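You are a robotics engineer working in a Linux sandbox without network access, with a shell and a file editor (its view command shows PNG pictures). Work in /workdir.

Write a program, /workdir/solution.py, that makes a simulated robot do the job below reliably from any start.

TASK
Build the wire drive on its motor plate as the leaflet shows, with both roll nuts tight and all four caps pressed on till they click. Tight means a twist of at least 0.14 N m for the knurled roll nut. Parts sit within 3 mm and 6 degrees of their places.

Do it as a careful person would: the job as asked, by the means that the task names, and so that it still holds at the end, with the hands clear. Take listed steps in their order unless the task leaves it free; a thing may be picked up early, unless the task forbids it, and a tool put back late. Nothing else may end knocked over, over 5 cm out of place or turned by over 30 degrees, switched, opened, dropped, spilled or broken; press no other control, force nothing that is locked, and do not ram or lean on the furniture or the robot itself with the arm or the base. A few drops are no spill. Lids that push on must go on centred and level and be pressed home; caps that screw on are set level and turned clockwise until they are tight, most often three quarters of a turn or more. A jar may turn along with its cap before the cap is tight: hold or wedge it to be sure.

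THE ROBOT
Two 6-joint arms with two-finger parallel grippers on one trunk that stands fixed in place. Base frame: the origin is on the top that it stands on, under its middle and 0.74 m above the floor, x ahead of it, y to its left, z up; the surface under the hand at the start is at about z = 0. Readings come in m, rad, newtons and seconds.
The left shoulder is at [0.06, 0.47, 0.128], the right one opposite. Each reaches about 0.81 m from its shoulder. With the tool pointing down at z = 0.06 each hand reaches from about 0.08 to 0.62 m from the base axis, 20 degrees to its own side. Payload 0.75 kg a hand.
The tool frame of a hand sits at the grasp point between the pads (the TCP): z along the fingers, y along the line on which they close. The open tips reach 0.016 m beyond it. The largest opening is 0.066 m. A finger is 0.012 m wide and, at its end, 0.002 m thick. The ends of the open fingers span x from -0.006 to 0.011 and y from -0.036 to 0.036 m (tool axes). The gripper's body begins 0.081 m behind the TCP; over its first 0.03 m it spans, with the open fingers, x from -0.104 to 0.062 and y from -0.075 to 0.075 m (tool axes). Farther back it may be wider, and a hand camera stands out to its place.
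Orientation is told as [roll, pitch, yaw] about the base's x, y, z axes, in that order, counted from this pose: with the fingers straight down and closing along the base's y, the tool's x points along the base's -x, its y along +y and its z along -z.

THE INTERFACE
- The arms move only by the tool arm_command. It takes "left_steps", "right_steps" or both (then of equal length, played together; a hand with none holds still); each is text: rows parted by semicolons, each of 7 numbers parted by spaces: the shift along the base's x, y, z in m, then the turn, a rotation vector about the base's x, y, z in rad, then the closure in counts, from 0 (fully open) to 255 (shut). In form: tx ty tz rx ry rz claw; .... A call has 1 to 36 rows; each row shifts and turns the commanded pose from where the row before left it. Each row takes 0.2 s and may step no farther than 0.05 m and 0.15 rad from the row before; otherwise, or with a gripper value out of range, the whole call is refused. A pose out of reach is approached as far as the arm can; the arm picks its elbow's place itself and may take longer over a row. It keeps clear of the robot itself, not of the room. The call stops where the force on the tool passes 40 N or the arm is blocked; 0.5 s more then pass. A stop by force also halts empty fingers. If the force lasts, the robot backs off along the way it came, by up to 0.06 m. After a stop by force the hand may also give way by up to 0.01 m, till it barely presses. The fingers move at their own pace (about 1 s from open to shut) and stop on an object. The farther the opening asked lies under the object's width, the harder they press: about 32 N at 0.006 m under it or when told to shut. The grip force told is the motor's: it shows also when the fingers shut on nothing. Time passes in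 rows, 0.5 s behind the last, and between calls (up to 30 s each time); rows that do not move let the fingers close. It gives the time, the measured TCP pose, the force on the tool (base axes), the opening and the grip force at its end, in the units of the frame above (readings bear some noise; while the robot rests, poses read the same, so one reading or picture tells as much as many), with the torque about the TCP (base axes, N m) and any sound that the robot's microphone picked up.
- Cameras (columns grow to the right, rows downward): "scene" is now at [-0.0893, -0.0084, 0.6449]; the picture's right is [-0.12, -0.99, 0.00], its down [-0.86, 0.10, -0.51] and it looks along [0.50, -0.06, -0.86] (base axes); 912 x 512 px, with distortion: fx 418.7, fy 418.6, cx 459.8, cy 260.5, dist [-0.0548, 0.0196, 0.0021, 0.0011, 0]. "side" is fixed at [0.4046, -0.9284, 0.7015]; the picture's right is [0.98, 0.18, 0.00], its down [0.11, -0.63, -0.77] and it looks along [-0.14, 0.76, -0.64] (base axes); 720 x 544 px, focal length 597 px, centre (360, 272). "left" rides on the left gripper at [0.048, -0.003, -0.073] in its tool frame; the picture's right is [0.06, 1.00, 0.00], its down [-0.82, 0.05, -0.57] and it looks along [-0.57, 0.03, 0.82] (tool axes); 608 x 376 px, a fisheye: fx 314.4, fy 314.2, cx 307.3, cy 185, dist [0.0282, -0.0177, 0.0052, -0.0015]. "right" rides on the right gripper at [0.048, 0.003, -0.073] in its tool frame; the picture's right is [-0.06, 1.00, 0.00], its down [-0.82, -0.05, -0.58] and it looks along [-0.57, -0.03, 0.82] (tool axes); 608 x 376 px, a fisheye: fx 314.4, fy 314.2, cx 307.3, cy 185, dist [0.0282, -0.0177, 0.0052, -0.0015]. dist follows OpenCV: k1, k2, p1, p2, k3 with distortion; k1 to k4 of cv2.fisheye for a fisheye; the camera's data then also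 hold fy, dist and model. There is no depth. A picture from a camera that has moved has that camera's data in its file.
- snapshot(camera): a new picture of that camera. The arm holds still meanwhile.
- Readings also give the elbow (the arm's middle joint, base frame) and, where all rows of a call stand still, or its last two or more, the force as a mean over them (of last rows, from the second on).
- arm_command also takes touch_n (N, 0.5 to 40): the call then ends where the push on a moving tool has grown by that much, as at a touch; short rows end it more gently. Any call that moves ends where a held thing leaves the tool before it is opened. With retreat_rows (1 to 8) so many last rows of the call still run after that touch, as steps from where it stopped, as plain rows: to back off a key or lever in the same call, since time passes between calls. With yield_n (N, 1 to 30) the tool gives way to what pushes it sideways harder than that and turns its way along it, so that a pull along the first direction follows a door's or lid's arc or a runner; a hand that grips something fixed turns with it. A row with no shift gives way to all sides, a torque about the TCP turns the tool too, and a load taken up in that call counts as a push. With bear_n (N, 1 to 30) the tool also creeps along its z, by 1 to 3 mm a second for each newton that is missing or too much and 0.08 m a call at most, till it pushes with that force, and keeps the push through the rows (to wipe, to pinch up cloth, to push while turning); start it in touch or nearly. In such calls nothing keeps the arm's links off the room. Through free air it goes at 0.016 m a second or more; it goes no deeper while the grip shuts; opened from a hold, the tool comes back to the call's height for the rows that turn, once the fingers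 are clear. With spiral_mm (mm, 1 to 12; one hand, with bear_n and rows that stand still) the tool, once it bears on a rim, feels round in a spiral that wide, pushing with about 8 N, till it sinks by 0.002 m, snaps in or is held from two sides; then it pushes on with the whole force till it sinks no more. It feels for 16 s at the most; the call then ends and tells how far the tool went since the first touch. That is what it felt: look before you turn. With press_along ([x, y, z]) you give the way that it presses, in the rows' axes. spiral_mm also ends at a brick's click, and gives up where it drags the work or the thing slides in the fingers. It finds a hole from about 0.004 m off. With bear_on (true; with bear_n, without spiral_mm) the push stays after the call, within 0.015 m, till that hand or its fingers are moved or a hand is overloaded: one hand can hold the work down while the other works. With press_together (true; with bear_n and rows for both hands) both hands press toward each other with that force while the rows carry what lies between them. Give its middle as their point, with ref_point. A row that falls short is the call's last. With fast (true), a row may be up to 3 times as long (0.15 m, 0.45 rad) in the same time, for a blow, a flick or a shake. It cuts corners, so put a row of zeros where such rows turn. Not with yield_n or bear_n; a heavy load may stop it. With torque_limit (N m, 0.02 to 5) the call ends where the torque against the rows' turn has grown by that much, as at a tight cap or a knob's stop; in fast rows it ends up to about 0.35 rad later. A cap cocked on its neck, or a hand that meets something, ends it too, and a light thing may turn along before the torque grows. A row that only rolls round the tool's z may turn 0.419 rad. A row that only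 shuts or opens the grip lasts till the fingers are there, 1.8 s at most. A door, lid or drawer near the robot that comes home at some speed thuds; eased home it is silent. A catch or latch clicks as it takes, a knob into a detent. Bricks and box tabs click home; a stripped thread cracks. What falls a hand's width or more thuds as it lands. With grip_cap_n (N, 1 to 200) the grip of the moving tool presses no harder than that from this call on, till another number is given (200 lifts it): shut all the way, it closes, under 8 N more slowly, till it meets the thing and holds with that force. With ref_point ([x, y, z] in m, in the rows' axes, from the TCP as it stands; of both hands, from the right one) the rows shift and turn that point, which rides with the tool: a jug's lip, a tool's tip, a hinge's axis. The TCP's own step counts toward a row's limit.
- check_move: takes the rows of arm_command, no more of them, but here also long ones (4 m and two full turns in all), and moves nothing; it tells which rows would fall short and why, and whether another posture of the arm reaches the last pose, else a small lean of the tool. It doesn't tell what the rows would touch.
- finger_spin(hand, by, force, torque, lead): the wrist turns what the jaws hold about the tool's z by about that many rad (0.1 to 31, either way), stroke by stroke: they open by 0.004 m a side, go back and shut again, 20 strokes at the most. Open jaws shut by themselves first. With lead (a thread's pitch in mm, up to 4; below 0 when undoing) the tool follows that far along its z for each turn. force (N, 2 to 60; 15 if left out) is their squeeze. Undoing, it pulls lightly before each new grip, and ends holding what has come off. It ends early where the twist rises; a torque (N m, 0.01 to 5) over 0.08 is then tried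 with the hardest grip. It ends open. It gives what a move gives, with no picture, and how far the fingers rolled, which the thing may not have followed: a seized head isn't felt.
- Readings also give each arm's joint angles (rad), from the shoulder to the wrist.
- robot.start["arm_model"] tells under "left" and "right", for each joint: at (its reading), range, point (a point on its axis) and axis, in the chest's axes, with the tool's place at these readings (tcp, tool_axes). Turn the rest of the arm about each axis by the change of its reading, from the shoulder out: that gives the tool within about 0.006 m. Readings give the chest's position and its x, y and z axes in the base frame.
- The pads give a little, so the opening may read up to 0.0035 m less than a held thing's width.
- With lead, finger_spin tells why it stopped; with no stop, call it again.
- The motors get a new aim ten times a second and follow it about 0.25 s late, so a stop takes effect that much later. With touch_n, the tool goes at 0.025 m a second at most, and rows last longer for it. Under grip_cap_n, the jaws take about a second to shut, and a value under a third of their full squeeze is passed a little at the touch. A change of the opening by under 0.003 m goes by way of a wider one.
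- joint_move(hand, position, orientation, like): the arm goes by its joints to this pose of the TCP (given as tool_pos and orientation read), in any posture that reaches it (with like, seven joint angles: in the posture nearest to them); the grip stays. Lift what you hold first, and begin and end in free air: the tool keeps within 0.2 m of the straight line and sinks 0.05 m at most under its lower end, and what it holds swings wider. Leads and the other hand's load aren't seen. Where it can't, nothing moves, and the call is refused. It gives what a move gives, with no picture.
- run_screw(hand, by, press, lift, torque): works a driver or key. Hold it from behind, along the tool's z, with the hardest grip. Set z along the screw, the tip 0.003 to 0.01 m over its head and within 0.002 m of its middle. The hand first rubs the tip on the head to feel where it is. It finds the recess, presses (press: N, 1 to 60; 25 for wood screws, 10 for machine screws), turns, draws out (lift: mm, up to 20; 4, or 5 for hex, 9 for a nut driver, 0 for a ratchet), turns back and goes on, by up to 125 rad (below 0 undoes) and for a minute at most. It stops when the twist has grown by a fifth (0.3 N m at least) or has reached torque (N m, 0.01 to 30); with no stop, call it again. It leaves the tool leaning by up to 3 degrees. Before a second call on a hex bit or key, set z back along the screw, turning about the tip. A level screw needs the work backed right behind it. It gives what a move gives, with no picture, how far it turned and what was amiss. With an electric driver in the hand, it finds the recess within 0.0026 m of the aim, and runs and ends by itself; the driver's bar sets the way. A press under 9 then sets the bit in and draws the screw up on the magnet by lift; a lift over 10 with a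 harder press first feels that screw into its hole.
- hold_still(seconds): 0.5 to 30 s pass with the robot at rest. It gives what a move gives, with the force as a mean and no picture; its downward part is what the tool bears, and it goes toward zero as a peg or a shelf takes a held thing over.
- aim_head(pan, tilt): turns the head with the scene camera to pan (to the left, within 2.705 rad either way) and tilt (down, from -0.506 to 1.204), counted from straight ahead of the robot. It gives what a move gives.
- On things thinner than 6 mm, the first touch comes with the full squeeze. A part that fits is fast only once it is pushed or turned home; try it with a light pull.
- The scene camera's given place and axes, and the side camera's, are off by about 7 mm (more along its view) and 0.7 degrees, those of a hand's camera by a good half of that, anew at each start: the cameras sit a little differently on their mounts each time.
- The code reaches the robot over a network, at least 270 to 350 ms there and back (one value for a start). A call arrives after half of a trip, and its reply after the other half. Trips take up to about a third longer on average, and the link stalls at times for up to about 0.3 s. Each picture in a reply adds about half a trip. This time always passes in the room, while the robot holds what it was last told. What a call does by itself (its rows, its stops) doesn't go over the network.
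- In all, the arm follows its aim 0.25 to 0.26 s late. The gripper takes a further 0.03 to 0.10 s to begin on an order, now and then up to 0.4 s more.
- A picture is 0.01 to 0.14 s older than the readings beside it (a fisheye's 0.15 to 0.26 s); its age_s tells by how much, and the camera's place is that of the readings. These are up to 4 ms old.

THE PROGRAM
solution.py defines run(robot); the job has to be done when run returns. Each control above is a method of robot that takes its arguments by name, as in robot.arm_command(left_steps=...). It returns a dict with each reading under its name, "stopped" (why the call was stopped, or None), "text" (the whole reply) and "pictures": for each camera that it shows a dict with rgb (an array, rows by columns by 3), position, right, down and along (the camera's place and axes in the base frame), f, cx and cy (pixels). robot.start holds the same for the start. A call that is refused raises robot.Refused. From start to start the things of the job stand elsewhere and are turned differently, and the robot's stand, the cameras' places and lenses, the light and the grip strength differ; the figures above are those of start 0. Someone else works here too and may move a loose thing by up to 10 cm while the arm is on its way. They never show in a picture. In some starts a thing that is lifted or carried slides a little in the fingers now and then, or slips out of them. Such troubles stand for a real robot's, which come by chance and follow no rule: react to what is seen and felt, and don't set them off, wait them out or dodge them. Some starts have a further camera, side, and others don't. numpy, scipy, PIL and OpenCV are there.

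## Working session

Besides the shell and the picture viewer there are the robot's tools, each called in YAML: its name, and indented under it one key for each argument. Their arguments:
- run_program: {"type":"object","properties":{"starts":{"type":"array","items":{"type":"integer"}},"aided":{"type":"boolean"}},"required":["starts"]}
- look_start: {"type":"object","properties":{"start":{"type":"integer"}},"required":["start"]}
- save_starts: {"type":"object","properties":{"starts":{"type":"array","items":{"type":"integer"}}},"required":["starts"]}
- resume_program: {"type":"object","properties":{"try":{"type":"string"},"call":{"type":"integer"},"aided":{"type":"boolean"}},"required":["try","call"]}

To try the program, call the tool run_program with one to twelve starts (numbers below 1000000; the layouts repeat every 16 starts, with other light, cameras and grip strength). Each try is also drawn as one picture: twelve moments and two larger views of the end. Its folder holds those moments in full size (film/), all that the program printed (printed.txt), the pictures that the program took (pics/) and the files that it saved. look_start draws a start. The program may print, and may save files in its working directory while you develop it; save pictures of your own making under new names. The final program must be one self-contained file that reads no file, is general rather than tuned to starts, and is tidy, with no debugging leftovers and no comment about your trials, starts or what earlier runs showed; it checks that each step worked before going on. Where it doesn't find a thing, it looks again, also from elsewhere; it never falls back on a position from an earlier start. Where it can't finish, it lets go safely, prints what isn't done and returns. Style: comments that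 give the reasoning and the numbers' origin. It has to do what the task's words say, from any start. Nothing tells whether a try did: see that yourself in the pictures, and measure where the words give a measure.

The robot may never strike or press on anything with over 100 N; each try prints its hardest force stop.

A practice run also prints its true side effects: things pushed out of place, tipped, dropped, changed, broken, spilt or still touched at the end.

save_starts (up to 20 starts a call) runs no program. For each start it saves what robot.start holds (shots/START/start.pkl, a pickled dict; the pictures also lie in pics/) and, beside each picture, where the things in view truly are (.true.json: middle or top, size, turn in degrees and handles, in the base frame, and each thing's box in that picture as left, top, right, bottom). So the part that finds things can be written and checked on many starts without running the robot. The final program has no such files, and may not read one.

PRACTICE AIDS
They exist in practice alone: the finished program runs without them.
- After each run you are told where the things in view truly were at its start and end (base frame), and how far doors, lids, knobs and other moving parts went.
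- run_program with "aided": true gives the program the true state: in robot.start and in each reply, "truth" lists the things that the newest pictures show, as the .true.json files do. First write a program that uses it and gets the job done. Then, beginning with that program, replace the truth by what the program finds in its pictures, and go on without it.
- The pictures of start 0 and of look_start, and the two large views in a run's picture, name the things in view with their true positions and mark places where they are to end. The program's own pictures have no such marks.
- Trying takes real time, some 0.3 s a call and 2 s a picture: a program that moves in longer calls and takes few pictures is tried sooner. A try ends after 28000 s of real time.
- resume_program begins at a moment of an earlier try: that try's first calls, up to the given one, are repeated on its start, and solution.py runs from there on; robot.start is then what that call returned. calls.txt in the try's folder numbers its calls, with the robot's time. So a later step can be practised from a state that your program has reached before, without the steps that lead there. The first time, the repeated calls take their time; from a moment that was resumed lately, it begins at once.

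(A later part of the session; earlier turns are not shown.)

```bash
cd /workdir; cat src/i_finding.py
```

```text
from h_planning import *


# ----------------------------------------------------------------------------------------------
# Finding the plate, the leaflet and the parts
# ----------------------------------------------------------------------------------------------

def find_plate(picture):
    """Fits the plate to a picture from the head, beginning where its black sockets and its rim match best."""
    cell, half = 3 * MM, 50
    xs, ys = np.arange(-0.05, 0.7, cell), np.arange(-0.5, 0.5, cell)
    pixels = picture.project(apply(inverse(picture.told), grid(xs, ys, [PLATE_HEIGHT + 5 * MM])))
    above = cv2.remap(picture.rgb[..., 2].astype(np.float32), pixels.reshape(len(xs), len(ys), 2).astype(np.float32),
                      None, cv2.INTER_LINEAR, borderMode=cv2.BORDER_REPLICATE)
    above = cv2.GaussianBlur(np.log(above + 15), (0, 0), 1.0)
    span = np.arange(-half, half + 1) * cell
    points, size = grid(span, span, [0.5 * MM]), (len(span), len(span))
    black = Shape(solid for solid in PLATE.solids if solid.material == MATERIAL["black"]).distance(points) < 2 * MM
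    beyond_rim = Shape(PLATE.solids[:1]).distance(points - 3 * MM * UP)
    pattern, mask = np.where(black, -2.0, 0.5 * (beyond_rim > 0)), beyond_rim < 12 * MM
    guesses = []
    for yaw in range(-180, 180, 4):
        turn = cv2.getRotationMatrix2D((half, half), yaw, 1)
        template, weight = (cv2.warpAffine(layer.reshape(size).astype(np.float32), turn, size) for layer in (pattern, mask))
        scores = np.nan_to_num(cv2.matchTemplate(above, template, cv2.TM_CCOEFF_NORMED, mask=weight), posinf=0)
        i, j = np.unravel_index(np.where(scores < 1, scores, 0).argmax(), scores.shape)
        guesses.append((scores[i, j], pose((xs[i + half], ys[j + half], PLATE_HEIGHT), rot_z(yaw * DEG))))
    return max((fit_edges(picture, [(PLATE, np.eye(4))], inverse(picture.told) @ guess,
                          sure(0.02, 0.02, 0.007, 0.012, 0.012, 0.1), search=6)
                for _, guess in sorted(guesses, key=lambda guess: -guess[0])[:5]), key=lambda fit: fit.score)


def find_leaflet(picture, camera, plate):
    """The leaflet's pose: it stands some 0.2 m behind the plate, more or less to one side."""
    fits = [fit_edges(picture, [(LEAFLET, np.eye(4))], inverse(camera) @ plate @ pose((0.2, y, -PLATE_HEIGHT)),
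                      sure(0.03, 0.03, 0.001, 0.003, 0.003, 0.04), search=16, widths=(5, 2.5, 1.2))
            for y in np.arange(-0.2, 0.21, 0.04)]
    best = max(fits, key=lambda fit: fit.score)
    log("leaflet", round(best.score, 2), np.round((inverse(plate) @ camera @ best.frame)[:3, 3], 3))  # dev
    return camera @ best.frame


class View:
    """A hand camera's picture with the arm's readings at that time."""

    def __init__(self, arm):
        self.arm, self.angles, self.width = arm, arm.angles, arm.width
        self.picture = Picture(arm.robot.snapshot(camera=arm.side)["pictures"][arm.side])

    @property
    def camera(self):
        return self.arm.tool_at(self.angles) @ self.arm.mount

    def fingers(self, shapes=(FINGER, FINGER_ROOT)):
        return [(shape, inverse(self.arm.mount) @ at) for at in finger_poses(self.width) for shape in shapes]

    def seen(self, bodies):
        to_camera = inverse(self.camera)
        return [(shape, to_camera @ at) for shape, at in bodies]

    def expect(self, frame, *sigmas):
        """A pose in the camera's axes, and the information about it: its own doubt joins the calibration's."""
        slopes, expected = Calibration.slopes(self.arm, self.angles, frame)
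        return expected, np.linalg.inv(2 * slopes @ self.arm.doubt @ slopes.T + np.diag(np.square(sigmas)))


def find_fingers(view):
    """The tool's pose in its camera. From a wrong distance, the edges of the fingers' windows attract the fit."""
    fingers, told = [(FINGER, at) for at in finger_poses(view.width)], inverse(view.arm.told_mount)
    prior, fits = sure(0.004, 0.004, 0.004, 0.006, 0.006, 0.006), []
    for depth in np.arange(-12, 13, 3) * MM:
        fit = Fit(shifted(told, depth * UP))
        for search, widths in ((40, (8, 5, 3)), (0, (3, 1.2))):
            fit = fit_edges(view.picture, fingers, fit.frame, prior, [(FINGER_ROOT, fit.frame @ at) for _, at in fingers],
                            search=search, creases=0, centre=told, widths=widths)
        fits.append(fit)
    return max(fits, key=lambda fit: fit.score)


def bare_table(arm, tool, width, bench, step):
    """For every `step`-th pixel of a hand's camera, whether it should show the table."""
    camera = tool @ arm.mount
    rows, columns = (np.arange(step / 2 - 0.5, size, step) for size in (arm.lens.height, arm.lens.width))
    rays = arm.lens.rays(grid(rows, columns)[:, ::-1])
    screens = bench.screens() + [(shape, tool @ at) for at in finger_poses(width) for shape in (FINGER, FINGER_ROOT)]
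    hidden_beyond = cast([(shape, inverse(camera) @ at) for shape, at in screens], rays)[0]
    distance = camera[2, 3] / np.maximum(-rays @ camera[2, :3], 1e-6)
    bare = (distance < np.minimum(hidden_beyond, 3 * camera[2, 3])) & bench.on_table(apply(camera, rays * distance[:, None]), 0.01)
    return bare.reshape(len(rows), len(columns)).astype(np.uint8)


class Lookouts:
    """Poses from which the hands overlook the table, with the patches of it that each one shows well."""

    def __init__(self, arms, bench):
        patches = grid(np.arange(-0.08, 0.68, 0.015), np.arange(-0.66, 0.661, 0.015), [5 * MM])
        within_reach = np.min([np.linalg.norm((patches - arm.kinematics.shoulder)[:, :2], axis=1) for arm in arms], axis=0) < 0.66
        self.patches, self.poses, shown = patches[within_reach & bench.on_table(patches, 0.02)], [], []
        room = bench.room()
        for arm in arms:
            for waist, radius, yaw in grid(np.arange(-40, 111, 15) * DEG, [0.22, 0.3, 0.38, 0.46, 0.54],
                                           np.array([0, -60, 60, -120, 120]) * DEG):
                heading = rot_z(-waist * np.sign(arm.kinematics.shoulder[1]))
                for height in (0.14, 0.19):
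                    tool = pose(arm.kinematics.shoulder * (1, 1, 0) + heading @ (radius, 0, height),
                                heading @ rot_z(yaw) @ FINGERS_DOWN)
                    if arm.angles_for(tool, 0.2) is not None and min(room.gaps(shifted(tool, -0.02 * UP), arm.OPEN)) > 0.028:
                        self.poses.append((arm, tool))
                        shown.append(self.shown_from(arm, tool, bench))
                        break
        self.shown = np.array(shown)

    def shown_from(self, arm, tool, bench):
        """A patch counts as shown when it is near, seen steeply, and has 18 mm of open table around it."""
        step, camera = 8, tool @ arm.mount
        margins = cv2.distanceTransform(np.pad(bare_table(arm, tool, arm.OPEN, bench, step), 1), cv2.DIST_L2, 3) * step
        points = apply(inverse(camera), self.patches)
        distance = np.linalg.norm(points, axis=1)
        pixels = (arm.lens.project(points) / step + 0.5).astype(np.float32)
        margin = cv2.remap(margins, pixels[None], None, cv2.INTER_LINEAR)[0] - step / 2
        return (margin * distance / arm.lens.focal[0] > 18 * MM) & (distance < 1.5 * camera[2, 3]) & (distance < 0.34)


def ball(radius):
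    return cv2.getStructuringElement(cv2.MORPH_ELLIPSE, (2 * radius + 1, 2 * radius + 1))


def ramp(values, low, high):
    return np.clip((values - low) / (high - low), 0, 1)


class Scan:
    """The blobs that a view shows on the bare table, and what they are."""

    # Hue and its spread in degrees, and the saturation that is left under the palest light.
    PAINTS = {"red": (3, 15, 0.3), "orange": (22, 16, 0.4), "yellow": (48, 17, 0.4), "brass": (50, 24, 0.25), "green": (135, 35, 0.3)}

    def __init__(self, view, bench):
        self.view, self.camera, picture = view, view.camera, view.picture
        self.others = view.fingers() + view.seen(bench.screens())
        coarse = bare_table(view.arm, view.arm.tool_at(view.angles), view.width, bench, 4)
        self.bare = cv2.erode(cv2.resize(coarse, (picture.width, picture.height), interpolation=cv2.INTER_NEAREST), ball(6))

        # Any part has edges of over 12 levels per pixel; scuffs and soft shadows stay under half of that.
        sharp = (np.sqrt(sum(np.square(slope).sum(axis=2) for slope in gradients(picture))) > 12).view(np.uint8)
        image = cv2.GaussianBlur(picture.rgb.astype(np.float32) / 255, (0, 0), 0.7)
        open_table = (self.bare > cv2.dilate(sharp, ball(12))).astype(np.float32) + 1e-4
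        table = cv2.blur(image * open_table[..., None], (121, 121)) / cv2.blur(open_table, (121, 121))[..., None]
        relative = np.log((image + 0.04) / (table + 0.04))
        brightness, bluer = np.exp(relative.mean(axis=2)), relative[..., 2] - relative[..., 0]
        # Bare steel may be as bright as the table, but it is less blue. So are deep shadows, which must not count.
        tinted = np.abs(bluer) > 0.15 + 0.3 * np.maximum(1 - brightness, 0)
        marks = cv2.morphologyEx((sharp | tinted) * self.bare, cv2.MORPH_CLOSE, ball(3))
        filled = cv2.drawContours(marks, cv2.findContours(marks, cv2.RETR_EXTERNAL, cv2.CHAIN_APPROX_SIMPLE)[0], -1, 1, -1)
        count, self.labels, self.boxes, middles = cv2.connectedComponentsWithStats(
            cv2.dilate(cv2.erode(filled, ball(3)), ball(2)))
        rays = picture.rays(np.nan_to_num(middles)) @ self.camera[:3, :3].T
        distances = (8 * MM - self.camera[2, 3]) / rays[:, 2]
        self.places = self.camera[:3, 3] + rays * distances[:, None]
        self.sizes = np.sqrt(self.boxes[:, 4]) * distances / picture.focal[0]
        self.blobs = [blob for blob in range(1, count) if 11 * MM < self.sizes[blob] < 0.1 and distances[blob] < 0.45]
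        self.cut = set(np.unique(self.labels[cv2.erode(self.bare, ball(3), borderValue=0) == 0]))

        # How well each pixel goes with each material, from 0 to 1.
        hue, saturation, _ = cv2.split(cv2.cvtColor(image, cv2.COLOR_RGB2HSV))
        self.looks = {name: ramp(saturation, least / 2, least) * ramp(np.abs(wrap(hue - middle, 360)), 1.3 * spread, 0.7 * spread)
                      for name, (middle, spread, least) in self.PAINTS.items()}
        self.looks["blue"] = ramp(bluer, 0.1, 0.25)
        plain = 1 - np.max([self.looks["blue"]] + [self.looks[name] * ramp(saturation, 0.3, 0.6) for name in self.PAINTS], axis=0)
        self.looks.update(black=plain * ramp(brightness, 0.9, 0.6), white=plain * ramp(brightness, 0.3, 0.6),
                          **dict.fromkeys(("steel", "base", "hole"), plain))

    def sketch(self, kind, frame):
        """A small picture of a part's materials (255 for none) and the pixel of its first corner."""
        corners = self.view.picture.project(apply(inverse(self.camera) @ frame, kind.shape.corners))
        origin = np.floor(corners.min(axis=0)).astype(int)
        sketch = np.full(np.ceil(corners.max(axis=0) - origin).astype(int)[::-1] + 1, 255, np.uint8)
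        ends = np.cumsum([len(solid.corners) for solid in kind.shape.solids])
        for solid, points in zip(kind.shape.solids, np.split(np.rint(corners - origin).astype(np.int32), ends)):
            cv2.fillConvexPoly(sketch, cv2.convexHull(points), solid.material)
        return sketch, origin

    def under(self, part):
        """The share of a part that is in plain view, and the blob that covers it there (0 for none)."""
        if np.linalg.norm(part.frame[:3, 3] - self.camera[:3, 3]) > 0.6:
            return 0.0, 0
        sketch, origin = self.sketch(part.kind, part.frame)
        bare, labels = (cv2.warpAffine(layer.astype(np.uint8), np.c_[np.eye(2), -origin], sketch.shape[::-1])[sketch < 255]
                        for layer in (self.bare, self.labels))
        counts = np.bincount(labels[bare > 0], minlength=1).astype(float)
        counts[0] /= 5
        return bare.mean(), counts.argmax()

    def likeness(self, blob, kind, frame, reach):
        """How well a part covers a blob with its own colours (1 at best), and its pose after the best shift."""
        sketch, origin = self.sketch(kind, frame)
        move = np.c_[np.eye(2), reach - origin]
        size = tuple(np.add(sketch.shape[::-1], 2 * reach).tolist())
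        inside, bare = (cv2.warpAffine(layer.view(np.uint8), move, size).astype(np.float32)
                        for layer in (self.labels == blob, self.bare))
        scores = sum(cv2.matchTemplate(inside * (1 + cv2.warpAffine(self.looks[MATERIALS[material]], move, size)) - bare,
                                       (sketch == material).astype(np.float32), cv2.TM_CCORR)
                     for material in np.unique(sketch) if material < 255)
        shift = np.array(np.unravel_index(scores.argmax(), scores.shape)[::-1]) - reach
        middle, picture = apply(frame, kind.shape.centre), self.view.picture
        ray = self.camera[:3, :3] @ picture.rays(picture.project(apply(inverse(self.camera), middle)) + shift)
        place = self.camera[:3, 3] + ray * (middle[2] - self.camera[2, 3]) / ray[2]
        return float(scores.max() / max(self.boxes[blob, 4], np.sum(sketch < 255))), shifted(frame, place - middle)

    def weigh(self, blob, part):
        """How well a part explains a blob by both its edges and its colours, and the fit of those edges."""
        kind = part.kind
        expected, prior = self.view.expect(part.frame, 0.004, 0.004, 0.002, 0.01, 0.01, 0.15 if kind.period else 0.001)
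        fit = fit_edges(self.view.picture, [(kind.shape, np.eye(4))], expected, prior, self.others, search=6, widths=(3, 2, 1.2))
        toothed = 1.3 if kind in (PINION, GEAR) else 1.0       # many of the teeth's edges are too fine to be seen
        return toothed * fit.score * self.likeness(blob, kind, self.camera @ fit.frame, 0)[0], fit

    def identify(self, blob, kinds):
        """The part that explains a blob best, and its fit."""
        guesses = []
        for kind in kinds:
            for yaw in np.arange(0, kind.period or 0.01, min(kind.period / 3, 15 * DEG) or 1):
                frame = pose(self.places[blob] * (1, 1, 0), rot_z(yaw)) @ pose(-kind.shape.centre * (1, 1, 0))
                score, frame = self.likeness(blob, kind, frame, 4 + self.boxes[blob, 2:4].max() // 3)
                guesses.append(Thing(kind, frame, score))
        fits = {}
        for guess in sorted(guesses, key=lambda guess: -guess.score):
            if sum(other.kind is guess.kind for other in fits) < 3 and len(fits) < 7:
                guess.score, fits[guess] = self.weigh(blob, guess)
        best = max(fits, key=lambda guess: guess.score)
        best.move_to(self.camera @ fits[best].frame)
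        return best, fits[best]
```

```bash
cd /workdir; cat src/f_arm.py src/g_bench.py
```

```text
from e_calibration import *


# ----------------------------------------------------------------------------------------------
# One arm
# ----------------------------------------------------------------------------------------------

class Setback(Exception):
    """A step went wrong in a way that another attempt may mend."""


class Arm:
    """Moves an arm by true poses, making up for the errors of its readings and for its soft, sticky joints."""

    OPEN = 66 * MM
    STIFFNESS = np.array([43, 265, 227, 78, 37, 10.4])     # N m / rad of the servos

    def __init__(self, robot, side):
        self.robot, self.side = robot, side
        self.kinematics = Kinematics(robot.start, side)
        self.errors, self.doubt = 0 * Calibration.PRIOR, np.diag(Calibration.PRIOR ** 2)
        self.clicks = 0                        # caps heard to snap on, less those heard to pop off
        self.take(robot.start)
        self.lens = Picture(robot.start["pictures"][side])
        self.told_mount = inverse(self.tool) @ self.lens.told
        self.opening = self.OPEN               # as commanded; `width` is what is read
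        self.aim = None                        # the joint angles that the servos are told, where known
        self.shunned = []                      # poses at which something has gone wrong

    def take(self, reply):
        self.readings = reply[self.side + "_joint angles"]
        self.angles = self.kinematics.from_readings(self.readings)
        self.width = reply[self.side + "_gripper_width"]
        self.force = np.array(reply[self.side + "_wrist_force"], float)  # dev
        self.moment = np.array(reply[self.side + "_moment"], float)
        heard = " ".join(re.findall(r"heard: (.*)", reply.get("text", "")))
        self.clicks += heard.count("snap") - heard.count("pop")
        return reply

    def accept(self, reply):
        """Takes a move's readings. A stop is a setback, and leaves the aim unknown."""
        self.take(reply)
        if reply["stopped"] or "out of reach" in reply["text"]:
            self.aim = None
            raise Setback("the %s arm stopped: %s" % (self.side, reply["stopped"] or "out of reach"))

    @property
    def mount(self):
        return nudged(self.told_mount, self.errors[6:12])

    @property
    def base(self):
        shoulder = self.kinematics.shoulder
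        return pose(shoulder + self.errors[12:15], rot([*self.errors[15:], 0])) @ pose(-shoulder)

    @property
    def tool(self):
        return self.tool_at(self.angles)

    @property
    def twist(self):
        """The wrist's clockwise torque: the mean of what its servo's lag and its motor's reading tell."""
        return (self.STIFFNESS[5] * (self.aim - self.angles)[5] + self.moment[2]) / 2

    def tool_at(self, angles):
        return self.base @ self.kinematics.tool(angles + self.errors[:6])

    def angles_for(self, tool, margin=0.03):
        """What the joints read at a true pose; None where the arm can't get there."""
        angles = self.kinematics.solve(inverse(self.base) @ tool)
        if angles is None:
            return None
        angles = wrap(angles - self.errors[:6])
        # The robot won't straighten the elbow to under 0.15 rad, and a straight wrist would spin the forearm.
        bent = min(angles[2], angles[4]) > 0.2 + margin
        return angles if bent and self.kinematics.within_limits(angles, margin) else None

    def reach(self, tool):
        angles = self.angles_for(tool, 0.0)
        if angles is None:
            raise Setback("out of the %s arm's reach" % self.side)
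        return angles

    def lag(self, angles, sense):
        """Reading minus aim at rest: the sag under the arm's weight, less the friction's play (both measured)."""
        links = self.kinematics.links(angles)
        outward = np.array([math.cos(angles[0]), math.sin(angles[0]), 0])
        elbow, wrist, tip = ((links[i][:3, 3] - links[0][:3, 3]) @ outward for i in (2, 4, 6))
        sag = np.array([0, 37 * wrist, 28 * (wrist - elbow), 0, 150 * (tip - wrist), 0])
        play = np.array([3.5, 1.5 + 25 * wrist, 7.5, 4, 5, 2.7])
        return (sag - sense * play) * 1e-3

    def aims_along(self, path, pushes=0.0):
        """The aims that take the joints through `path`, while the tool pushes down by so many newtons."""
        aims, settled, sense = [], self.angles.copy(), np.zeros(6)
        for angles, push in zip(path, np.broadcast_to(pushes, len(path))):
            turning = np.abs(angles - settled) > 0.0007        # half a step of the encoders
            sense[turning] = np.sign(angles - settled)[turning]
            settled[turning] = angles[turning]
            strain = -push * self.kinematics.jacobian(angles + self.errors[:6])[2] / self.STIFFNESS
            if push:
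                sense[1:3] = np.sign(strain[1:3])
            aims.append(settled - self.lag(settled, sense) + strain)
        return aims

    def rows(self, aims):
        """A row for each aim, and more where a step is too long."""
        rows, last = [], self.kinematics.tool(self.aim)
        claw = 255 * (1 - min(self.opening / self.OPEN, 1.0))
        for aim in aims:
            tool = self.kinematics.tool(aim)
            step = np.r_[tool[:3, 3] - last[:3, 3], rotvec(tool[:3, :3] @ last[:3, :3].T)]
            count = 1 + int(max(np.linalg.norm(step[:3]) / 0.049, np.linalg.norm(step[3:]) / 0.149))
            rows += [" ".join("%.6f" % value for value in step / count) + " %.0f" % claw] * count
            last = tool
        return [{self.side + "_steps": "; ".join(rows[first:first + 36])} for first in range(0, len(rows), 36)]

    def send(self, aims, **limits):
        if self.aim is None:
            self.relax()
        calls, self.aim = self.rows(aims), aims[-1]
        for steps in calls:
            self.accept(self.robot.arm_command(**steps, **limits))

    def check(self, goal):
        """Asks the robot about the straight way to a pose: it keeps a margin of its own from its body."""
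        reply = self.robot.check_move(**self.rows(self.aims_along([self.reach(goal)]))[0])
        if "short by" in reply["text"]:
            self.shunned += [goal] * 3
            raise Setback("the %s arm would come too near the robot's body" % self.side)

    def put(self, aim):
        """Sets an aim close by. Rows come to rest with a scatter of 1 mm, joint_move with a third of that."""
        tool = self.kinematics.tool(aim)
        turn = tool[:3, :3] @ FINGERS_DOWN
        orientation = [math.atan2(turn[2, 1], turn[2, 2]), -math.asin(turn[2, 0]), yaw_of(turn)]
        try:
            reply = self.robot.joint_move(hand=self.side, position=tool[:3, 3].tolist(), orientation=orientation,
                                          like=self.readings)
        except self.robot.Refused:
            log("joint_move refused", traceback.format_exc()[-200:])  # dev
            if self.aim is None:
                self.aim = self.angles
            self.send([aim])
        else:
            self.aim = aim
            self.accept(reply)

    def relax(self):
        """Aims at where the arm is, so that it neither moves nor presses."""
        self.put(self.aims_along([self.angles])[0])

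    def follow(self, path):
        """Goes through joint angles in free air."""
        aims = self.aims_along(path)
        if len(aims) > 1:
            self.send(aims[:-1])
        self.put(aims[-1])
        if np.abs(self.angles - path[-1]).max() > 0.04:
            raise Setback("the %s arm fell short" % self.side)

    def go(self, goal, pace=12 * MM):
        """Goes along the straight line to a pose."""
        start = self.tool
        step = step_between(start, goal)
        count = max(2, math.ceil(np.linalg.norm(step[:3]) / pace), math.ceil(np.linalg.norm(step[3:]) / 0.12))
        self.follow([self.reach(nudged(start, step * (i + 1) / count)) for i in range(count)])

    def come_down_to(self, goal):
        """Arrives from 5 mm above and a little aside, so that every joint has just turned the same way as ever.

        A joint at rest breaks loose with a jump of about 1 mm at the tool, so no finer trim is had without that.
        """
        run_up = self.reach(shifted(goal, 5 * MM * UP)) + (0.007, 0, 0, -0.014, 0, 0.014)
        for aim in self.aims_along([run_up, self.reach(goal)]):
            self.put(aim - (0, 0.0015, 0, 0, -0.0025, 0))      # so far the shoulder and wrist coast after a short step
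        DBG['servo'].append(dict(side=self.side, n=DBG['n'], want=self.reach(goal), run_up=run_up, q=self.angles))  # dev

    def lower(self, goal, overtravel):
        """Goes on down after `come_down_to` till the tool trails its aim by `overtravel`, which presses 0.85 N a mm.

        Each joint's lag is left as it is. Gives the height over the pose `goal` at which the tool has stopped.
        """
        meant = height = (self.tool - goal)[2, 3]
        trace = [meant]  # dev
        while height - meant < overtravel and meant > -overtravel - 3 * MM:
            depth = min(4 * MM, overtravel + 1.5 * MM - (height - meant))
            clicks = self.clicks
            self.put(self.aim + self.reach(shifted(self.tool, -depth * UP)) - self.angles)
            meant, height = meant - depth, (self.tool - goal)[2, 3]
            trace.append(height)  # dev
            if self.clicks > clicks:
                break
        log("  lower", np.round(np.array(trace) * 1000, 1), self.force)  # dev
        return height

    def set_opening(self, opening):
        if self.aim is None:
            self.relax()
        self.opening = opening
        self.send([self.aim])
from f_arm import *


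# ----------------------------------------------------------------------------------------------
# What is where, and the room that the hand has
# ----------------------------------------------------------------------------------------------

def grid(*axes):
    return np.stack(np.meshgrid(*axes, indexing="ij"), -1).reshape(-1, len(axes))


# The robot's own parts on the table: the head's post, which leans backwards, and an arm's foot and turret.
POST = Shape([disc(50, 0, 25, "unknown"), disc(38, 0, 75, "unknown"),
              Solid([turned([(24, 0), (24, 1)], "unknown", x).rings[0] / MM + (0, 0, z) for x, z in ((0, 0), (-75, 400))],
                    "unknown", 12)])
FOOT = Shape([turned([(110, 0), (110, 22)], "unknown", corners=8), disc(72, 0, 80, "unknown"),
              disc(82, 80, 250, "unknown"), block(-195, -60, -50, 50, 0, 80, "unknown", 8)])
PLATE_HULL = Shape([block(-63, 92, -113, 113, -70, 0, "unknown", 50), block(-67, 96, -123, 123, -70, -63, "unknown", 50),
                    block(-40, 84, -102, 102, 0, 22, "unknown", 50)])
LEAFLET_HULL = Shape([Solid([rectangle(-4, 255, -214, 214, 0), rectangle(122, 130, -214, 214, 272)], "unknown", 50)])

# The plate is bolted near the middle of a table of 0.8 x 1.4 m, with a wall behind (plate's frame, from head pictures).
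TABLE_MIDDLE, TABLE_HALF, WALL = np.array([0.02, 0.0]), np.array([0.4, 0.7]), 0.45


class Bench:
    """The plate, the parts that are fitted on it (kind, seat) and those that lie about."""

    def __init__(self, arms):
        self.plate = self.leaflet = None
        self.fitted, self.loose = [], []
        self.robot_bodies = [(POST, np.eye(4))] + [(FOOT, pose((*arm.kinematics.shoulder[:2], 0))) for arm in arms]
        # Points on what edges alone don't cover: the card, the plate's top, the stand under it and the wall.
        self.card = grid([0], np.arange(-0.21, 0.211, 0.01), np.arange(0, 0.3, 0.01)) @ LEAFLET_LEAN.T
        self.faces = np.vstack([grid(np.linspace(-0.056, 0.086, 19), np.linspace(-0.106, 0.106, 27), [0]),
                                grid([-0.056, 0.086], np.linspace(-0.106, 0.106, 27), np.arange(-0.06, 0, 0.01)),
                                grid(np.linspace(-0.056, 0.086, 19), [-0.106, 0.106], np.arange(-0.06, 0, 0.01)),
                                grid([WALL], np.arange(-0.8, 0.8, 0.02), np.arange(-0.06, 0.5, 0.02))])

    def to_fit(self, kind):
        return sum(other is kind for other, _ in STEPS) - sum(other is kind for other, _ in self.fitted)

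    def lying(self, kind):
        return [part for part in self.loose if part.kind is kind]

    def on_table(self, points, margin):
        return np.all(np.abs(apply(inverse(self.plate.frame), points)[:, :2] - TABLE_MIDDLE) < TABLE_HALF - margin, axis=1)

    def assembly(self):
        """The plate with what is fitted, in the plate's frame."""
        return [(PLATE, np.eye(4))] + [(kind.shape, seat) for kind, seat in self.fitted]

    def bodies(self, but=None):
        return ([(shape, self.plate.frame @ at) for shape, at in self.assembly()] + [(LEAFLET, self.leaflet)]
                + [(part.kind.shape, part.frame) for part in self.loose if part is not but] + self.robot_bodies)

    def screens(self):
        """What always hides a part of the table, in rough shapes."""
        return [(PLATE_HULL, self.plate.frame), (LEAFLET_HULL, self.leaflet)] + self.robot_bodies

    def room(self, but=None):
        return Room(np.vstack([apply(at, shape.cloud) for shape, at in self.bodies(but)]
                              + [apply(self.plate.frame, self.faces), apply(self.leaflet, self.card)]))


class Room:
    """Tells how far the hand stays from a cloud of points on everything that it must not touch."""

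    AMPLE = 30 * MM

    def __init__(self, points):
        self.points, self.tree = points, cKDTree(points)

    def around(self, position, radius=0.3):
        near = np.linalg.norm(self.points[:, :2] - position[:2], axis=1) < radius
        return Room(np.vstack([self.points[near], [9.0, 9.0, 9.0]]))

    def gaps(self, tool, opening):
        """The least distance of the fingers, and of the rest of the hand; `AMPLE` at most."""
        local = (self.points - tool[:3, 3]) @ tool[:3, :3]
        local = local[(local[:, 2] < 0.016 + self.AMPLE) & (np.abs(local[:, 1]) < 0.075 + self.AMPLE)
                      & (np.abs(local[:, 0] + 0.02) < 0.085 + self.AMPLE)]
        hand = HAND.distance(local[local[:, 2] < self.AMPLE - 0.068]).min(initial=self.AMPLE)
        local[:, 1] = np.abs(local[:, 1]) - opening / 2
        return (FINGER_HULL.distance(local).min(initial=self.AMPLE),
                min(hand, apply(tool, HAND.corners)[:, 2].min(), apply(tool, FINGER_HULL.corners[:8])[:, 2].min()))

    def gap_of(self, shape, frame):
        return min(self.AMPLE, self.tree.query(apply(frame, shape.cloud[::4]), distance_upper_bound=self.AMPLE)[0].min())
```

```bash
cd /workdir; cat src/h_planning.py dev/z_debug.py; cat dev/lg.sh
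```

```text
from g_bench import *


# ----------------------------------------------------------------------------------------------
# Planning: which arm grips a part how, and by which way it travels
# ----------------------------------------------------------------------------------------------

MOST_LEAN = 20 * DEG                           # of the hand as it fits a part
HOVER = 22 * MM                                # a part waits this far over what it will meet first


class Grasp:
    """The tool's pose in a part's frame. It may lean about the line on which the fingers close."""

    def __init__(self, grip, yaw, lean):
        self.grip, self.lean = grip, lean
        turn = rot_z(yaw) @ rot_y(lean) @ FINGERS_DOWN
        bite = 3 * MM                          # the pads bear this far behind their ends
        height = bite * math.cos(lean) + FINGERTIP_HALF * abs(math.sin(lean))
        self.frame = pose(grip.point + height * UP - turn @ (FINGERTIP - bite * UP), turn)


class Plan:
    """One carry. `goal` is where the part is left: its seat, or a spot on the table from which it goes on."""

    def __init__(self, cost, arm, grasp, goal, final):
        self.cost, self.arm, self.grasp, self.goal, self.final = cost, arm, grasp, goal, final


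def posture_cost(arm, tool, rise):
    """Infinite unless the arm reaches a pose and can rise straight from it; it grows towards the limits."""
    low, high = arm.angles_for(tool, 0.15), arm.angles_for(shifted(tool, rise * UP), 0.15)
    if low is None or high is None:
        return math.inf
    shunned = sum(4 * math.exp(-np.sum(np.square(step_between(other, tool) / np.repeat([0.04, 0.5], 3))))
                  for other in arm.shunned if np.abs(other - tool)[:3, 3].max() < 0.08)
    return 4 * max(0.0, 0.7 - high[2]) + 0.15 * abs(low[5]) + 2 * max(0.0, abs(low[5]) - 2.6) + shunned


def crowding_cost(room, tool, opening, least):
    """Infinite where the fingers would come within `least` of something, on the way down or at its end."""
    fingers, hand = np.min([room.gaps(shifted(tool, rise * UP), opening) for rise in (0, 0.015, 0.04)], axis=0)
    if fingers < least or hand < least + 2 * MM:
        return math.inf
    return 4 * math.exp(-(fingers - least) / (3 * MM)) + 4 * math.exp(-(hand - least) / (8 * MM))


def pick_options(arms, room, part):
    """(cost, arm, grasp) for each way to take up a part, the cheapest first."""
    room, options = room.around(part.frame[:3, 3]), []
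    for grip in part.kind.grips:
        for yaw, lean in grid(grip.yaws, np.arange(-40, 41, 10) * DEG):
            grasp = Grasp(grip, yaw, lean)
            tool = part.frame @ grasp.frame
            costs = [posture_cost(arm, tool, 0.035) for arm in arms]
            if min(costs) < math.inf:
                crowding = crowding_cost(room, tool, grip.wide, 2 * MM) + abs(lean) / (20 * DEG)
                options += [(cost + crowding, arm, grasp) for cost, arm in zip(costs, arms)]
    return sorted((option for option in options if option[0] < math.inf), key=lambda option: option[0])


class Seating:
    """The ways to bring a kind of part to its seat (in the base frame)."""

    def __init__(self, room, kind, seat):
        self.room, self.kind, self.seat, self.known = room.around(seat[:3, 3]), kind, seat, {}

    def best(self, arm, grasp):
        """The cost and the part's pose for the best of the turns in which it fits its seat."""
        # A nut is spun about the tool's axis, so that must be the nut's too.
        if not grasp.grip.fitting or abs(grasp.lean) > (0 if self.kind is NUT else MOST_LEAN) + 0.01:
            return math.inf, None
        options = []
        for turn in np.arange(0, 2 * math.pi - 0.01, self.kind.period or 15 * DEG):
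            goal = self.seat @ pose(rotation=rot_z(turn))
            tool = goal @ grasp.frame
            key = arm, grasp.grip, grasp.lean, round(yaw_of(tool) / (5 * DEG))
                cost = posture_cost(arm, tool, self.kind.lead + HOVER) + abs(grasp.lean) / (10 * DEG)
                if cost < math.inf:
                    cost += crowding_cost(self.room, tool, grasp.grip.loose, 0.5 * MM)
                self.known[key] = cost
            options.append((self.known[key], goal))
        return min(options, key=lambda option: option[0])


def free_spots(room, radius):
    """Spots on the table with room for a part and a hand, and a cost for their being cramped."""
    spots = grid(np.arange(0.08, 0.5, 0.015), np.arange(-0.42, 0.421, 0.015))
    any_thing = cKDTree(room.points[:, :2]).query(spots)[0] - radius
    tall_thing = cKDTree(room.points[room.points[:, 2] > 0.05, :2]).query(spots)[0]
    costs = 4 * np.exp(-any_thing / 0.015) + 12 * np.exp(-tall_thing / 0.03)
    usable = (any_thing > 0.012) & (tall_thing > 0.04)
    return spots[usable], costs[usable]


def plan_carry(arms, room, part, seat):
    """The best next carry for a part: to its seat if one grasp does it well, or else to a handier spot."""
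    picks = pick_options(arms, room, part)
    if not picks:
        raise Setback("no hand can get at the " + part.kind.name)
    seating, best = Seating(room, part.kind, seat), Plan(math.inf, None, None, None, False)
    for cost, arm, grasp in picks:
        if cost < best.cost:
            more, goal = seating.best(arm, grasp)
            if cost + more < best.cost:
                best = Plan(cost + more, arm, grasp, goal, True)

    # From a free spot, the arm that reaches the seat best can take the part upright and at any yaw.
    grip = part.kind.grips[0]
    onward = {arm: min(seating.best(arm, Grasp(grip, yaw, 0.0))[0] for yaw in grip.yaws) + 2.0 for arm in arms}
    if picks[0][0] + min(onward.values()) < best.cost:
        spots, costs = free_spots(room, np.linalg.norm((part.kind.shape.corners - grip.point)[:, :2], axis=1).max())
        reaches = {arm: np.linalg.norm(spots - arm.kinematics.shoulder[:2], axis=1) for arm in arms}
        costs = costs + 3 * np.linalg.norm(spots - part.frame[:2, 3], axis=1) + 3 * np.linalg.norm(spots - seat[:2, 3], axis=1)
        costs = costs + np.min([onward[arm] + np.interp(reach, [0.18, 0.28, 0.52, 0.575, 0.58], [3, 0, 0, 1, 50])
                                for arm, reach in reaches.items()], axis=0)
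        for giver in arms:
            handy = np.argsort(costs + np.interp(reaches[giver], [0.18, 0.28, 0.52, 0.575, 0.66], [3, 0, 0, 1, 6]))[:12]
            for cost, arm, grasp in [pick for pick in picks if pick[1] is giver][:12]:
                for i, yaw in ((i, yaw) for i in handy for yaw in np.arange(0, 360, 30) * DEG):
                    if cost + costs[i] >= best.cost:
                        continue
                    goal = pose((*spots[i], 0), rot_z(yaw))
                    total = cost + costs[i] + posture_cost(arm, goal @ grasp.frame, 0.035)
                    if total < best.cost:
                        total += crowding_cost(room, goal @ grasp.frame, grasp.grip.wide, 4 * MM)
                    if total < best.cost:
                        best = Plan(total, arm, grasp, goal, False)
    if best.arm is None:
        raise Setback("no way found to bring the %s to its seat" % part.kind.name)
    return best


def climb(arm, tool, height):
    """Joint angles that raise the tool to a height, as straight up as the arm's reach allows."""
    path = []
    inward = unit((arm.kinematics.shoulder - tool[:3, 3]) * (1, 1, 0))
    while tool[2, 3] < height - 1e-4:
        tool = shifted(tool, min(0.025, height - tool[2, 3]) * UP)
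        for _ in range(12):
            angles = arm.angles_for(tool, 0.0)
            if angles is not None and angles[2] > 0.4:
                break
            tool = shifted(tool, 5 * MM * inward)
        else:
            break
        path.append(angles)
    return path


def between(first, second):
    count = max(1, math.ceil(np.max(np.abs(second - first) / (0.08, 0.08, 0.12, 0.14, 0.12, 0.135))))
    return [first + (second - first) * (i + 1) / count for i in range(count)]


def route(arm, room, goal, load=None):
    """Joint angles from here to a pose: up, across and down, higher and closer in only where that is needed.

    `load` is the held shape and its pose in the tool's axes.
    """
    end = arm.reach(goal)

    def drawn_in(angles, radius):
        tool = arm.tool_at(angles)
        outward = (tool[:3, 3] - arm.kinematics.shoulder) * (1, 1, 0)
        reach = np.linalg.norm(outward)
        result = arm.angles_for(shifted(tool, outward * (np.clip(reach, 0.22, radius) / reach - 1)), 0.0)
        return angles if result is None else result

    def least_gap(path):
        tools = [arm.tool_at(angles) for angles in path]
        return min(min(*room.gaps(tool, arm.opening), room.gap_of(load[0], tool @ load[1]) if load else 1.0)
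                   for tool in tools)

    options = []
    for height, radius in grid([0.17, 0.24, 0.32], [0.7, 0.45, 0.33, 0.23]):
        up, down = [arm.angles] + climb(arm, arm.tool, height), [end] + climb(arm, goal, height)
        corners = [up[-1], drawn_in(up[-1], radius), drawn_in(down[-1], radius), down[-1]]
        across = [angles for first, second in zip(corners, corners[1:]) if np.abs(second - first).max() > 1e-4
                  for angles in between(first, second)] or [down[-1]]
        options.append((least_gap(across), up[1:] + across + down[-2::-1]))
        if options[-1][0] > 18 * MM:
            break
    gap, path = max(options, key=lambda option: option[0])
    if gap < 4 * MM:
        raise Setback("the %s arm has no clear way" % arm.side)
    return path

# ---- development only ----
import time, pickle, os, traceback
np.set_printoptions(suppress=True, linewidth=200)
T0 = time.time(); DBG = dict(servo=[], truth=[], n=0, t=0, shots=[], tape=[], last=[])
FULL = open('full.txt', 'w')
def log(*a, level=1):
    if level < 2: print('[%d]' % DBG['n'], *a, file=FULL, flush=True)
def clock(): return 't=%.0f real=%.0f cpu=%.0f' % (DBG['t'], time.time() - T0, time.process_time())
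def extras(text): return ' | '.join(x for x in text.split('\n') if x and not x.startswith(('stops so far', 'left_', 'right_', 'chest', 'head', 't:', 'left joints', 'right joints')))
def show(tag, view, fit, expected=None):
    log('    see', tag, '%.2f' % fit.score, fit.count, '' if expected is None else np.round(step_between(expected, fit.frame) * 1000, 1))
    if hasattr(fit, 'outline'):
        DBG['shots'].append(dict(tag=tag, n=view.picture.n, score=fit.score, px=view.picture.project(apply(fit.frame, fit.outline.points)).astype('f2' if 0 else 'f4'), found=fit.found > 0.4))
_pinit = Picture.__init__
def _pi(self, data): _pinit(self, data); self.n = DBG['n']
Picture.__init__ = _pi
class Tap:
    def __init__(s, robot):
        s._r = robot; s.start = robot.start; s.Refused = robot.Refused; s.note('start', {}, robot.start)
    def note(s, name, kw, r):
        DBG['t'] = r.get('t', DBG['t'])
        if r.get('pictures') and r.get('truth'):
            tr = r['truth']; tr = tr['things'] if isinstance(tr, dict) else tr; DBG['last'] = tr
            for t in tr:
                if 'centre' in t: DBG['truth'] = [u for u in DBG['truth'] if not (u['name'] == t['name'] and np.linalg.norm(np.subtract(u['centre'], t['centre'])) < 0.015)] + [t]
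        c = dict(r); c['pictures'] = {k: {a: b for a, b in v.items() if a != 'rgb'} for k, v in (r.get('pictures') or {}).items()}
        DBG['tape'].append((name, kw, c))
    def __getattr__(s, name):
        f = getattr(s._r, name)
        def call(**kw):
            DBG['n'] += 1
            try: r = f(**kw)
            except s.Refused as e:
                DBG['tape'].append((name, kw, str(e))); raise
            s.note(name, kw, r)
            if name != 'snapshot' and (name != 'check_move' or DBG['n'] < 200 or 'short' in r['text']) and extras(r['text']): log('      ~', name, extras(r['text']))
            return r
        return call
TRUE = {'motor pinion': [(PINION, 0)], 'drive gear': [(GEAR, 0)], 'grooved feed roll': [(FEED_ROLL, 0)], 'knurled roll nut': [(NUT, 0)], 'outlet guide': [(OUTLET_GUIDE, 3)], 'middle guide': [(MIDDLE_GUIDE, 3)], 'inlet guide': [(INLET_GUIDE, 1)],
        'pressure arm': [(YELLOW_ARM, 1), (ORANGE_ARM, 1)], 'pivot cap': [(PIVOT_CAP, 0)], 'smooth pressure roll': [(PRESSURE_ROLL, 0)], 'roll cap': [(ROLL_CAP, 0)], 'spring tensioner': [(TENSIONER, 1)]}
def true_frame(t, kind):
    k = dict(TRUE[t['name']])[kind]
    return pose([*t['centre'][:2], t['foot_top_z'][0]], rot_z((t['yaw'] + 90 * k) * DEG)) @ pose([*-kind.shape.centre[:2], 0])
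def tell_truth(job, kind, seat):
    S = job.bench.plate.frame @ seat
    for t in DBG['last']:
        if kind in dict(TRUE.get(t['name'], [])) and np.linalg.norm(true_frame(t, kind)[:3, 3] - S[:3, 3]) < 0.035:
            F = true_frame(t, kind); log('   TRUE', t['centre'], t['foot_top_z'], 'yaw', t['yaw'], 'tilt', t['tilt'], 'off', np.round((F - S)[:3, 3] * 1000))
def true_near(kind, p, r=0.04):
    c = [t for t in DBG['last'] if kind in dict(TRUE.get(t['name'], [])) and np.linalg.norm(t['centre'] - p) < r]
    return min(c, key=lambda t: np.linalg.norm(t['centre'] - p)) if c else None
def tell_held(job):
    L = job.load; p = apply(L.arm.tool @ L.frame, L.kind.shape.centre); t = true_near(L.kind, p)
    if t and (t['tilt'] > 2 or abs(t['centre'][2] - p[2]) > 0.002): log('    true held', np.round((t['centre'] - p) * 1000), 'tilt', t['tilt'])
def tell_drop(job, L):
    log('   DROP from', np.round(L.arm.tool[:3, 3], 3), true_near(L.kind, L.arm.tool[:3, 3], 2))
class Pk(pickle.Pickler):
    def persistent_id(s, o):
        if isinstance(o, Tap): return 'robot'
        if isinstance(o, Kind): return 'K%d' % KINDS.index(o)
        if isinstance(o, type) and globals().get(o.__name__) is o: return 'C' + o.__name__
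class Upk(pickle.Unpickler):
    def persistent_load(s, k): return DBG.get('robot') if k == 'robot' else KINDS[int(k[1:])] if k[0] == 'K' else globals()[k[1:]]
def checkpoint(job, number):
    with open('state%d.pkl' % number, 'wb') as f: Pk(f).dump((job, DBG['truth']))
    log('checkpoint', number)
def resume(path, number):
    def go(robot):
        DBG['robot'] = robot; job, DBG['truth'] = Upk(open('/workdir/runs/%s/state%d.pkl' % (path, number), 'rb')).load(); [setattr(a, 'clicks', getattr(a, 'clicks', 0)) for a in job.arms]; job.work(number)
    return go
def nut_report(job, arm, seat, tag):
    log("  ", tag, np.round((apply(inverse(arm.tool) @ job.bench.plate.frame, seat[:3, 3]) - FINGERTIP) * 1000, 1), arm.force[2], arm.moment[2], round(arm.width * 1000, 1), "roll %.3f lag %.0f" % (arm.angles[5], 1000 * (arm.aim[5] - arm.angles[5]) if arm.aim is not None else 0), (lambda t: t and (len(t), np.max(t[:-1] or t, axis=0), np.array(t[-1])))(DBG.pop('tw', '')))
_print = print
def print(*a, **k): _print(*a, **k) if "file" in k else log("!!", *a)
_run = run
def run(robot):
    try: _run(Tap(robot))
    except Exception: traceback.print_exc(); log(traceback.format_exc())
    log("end", clock()); _print(clock())
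    pickle.dump(dict(servo=DBG['servo'], shots=DBG['shots'], tape=DBG['tape']), open('dbg.pkl', 'wb'))
#!/bin/bash
# lg.sh RUN from to [exclude-regex]
awk -F'[][]' -v a=$2 -v b=$3 '$2>=a && $2<=b' /workdir/runs/$1/full.txt | grep -v -E "${4:-see plate}|every row" | sed 's/; the commanded pose is now the measured one//; s/  */ /g' | cut -c1-${5:-190}
```

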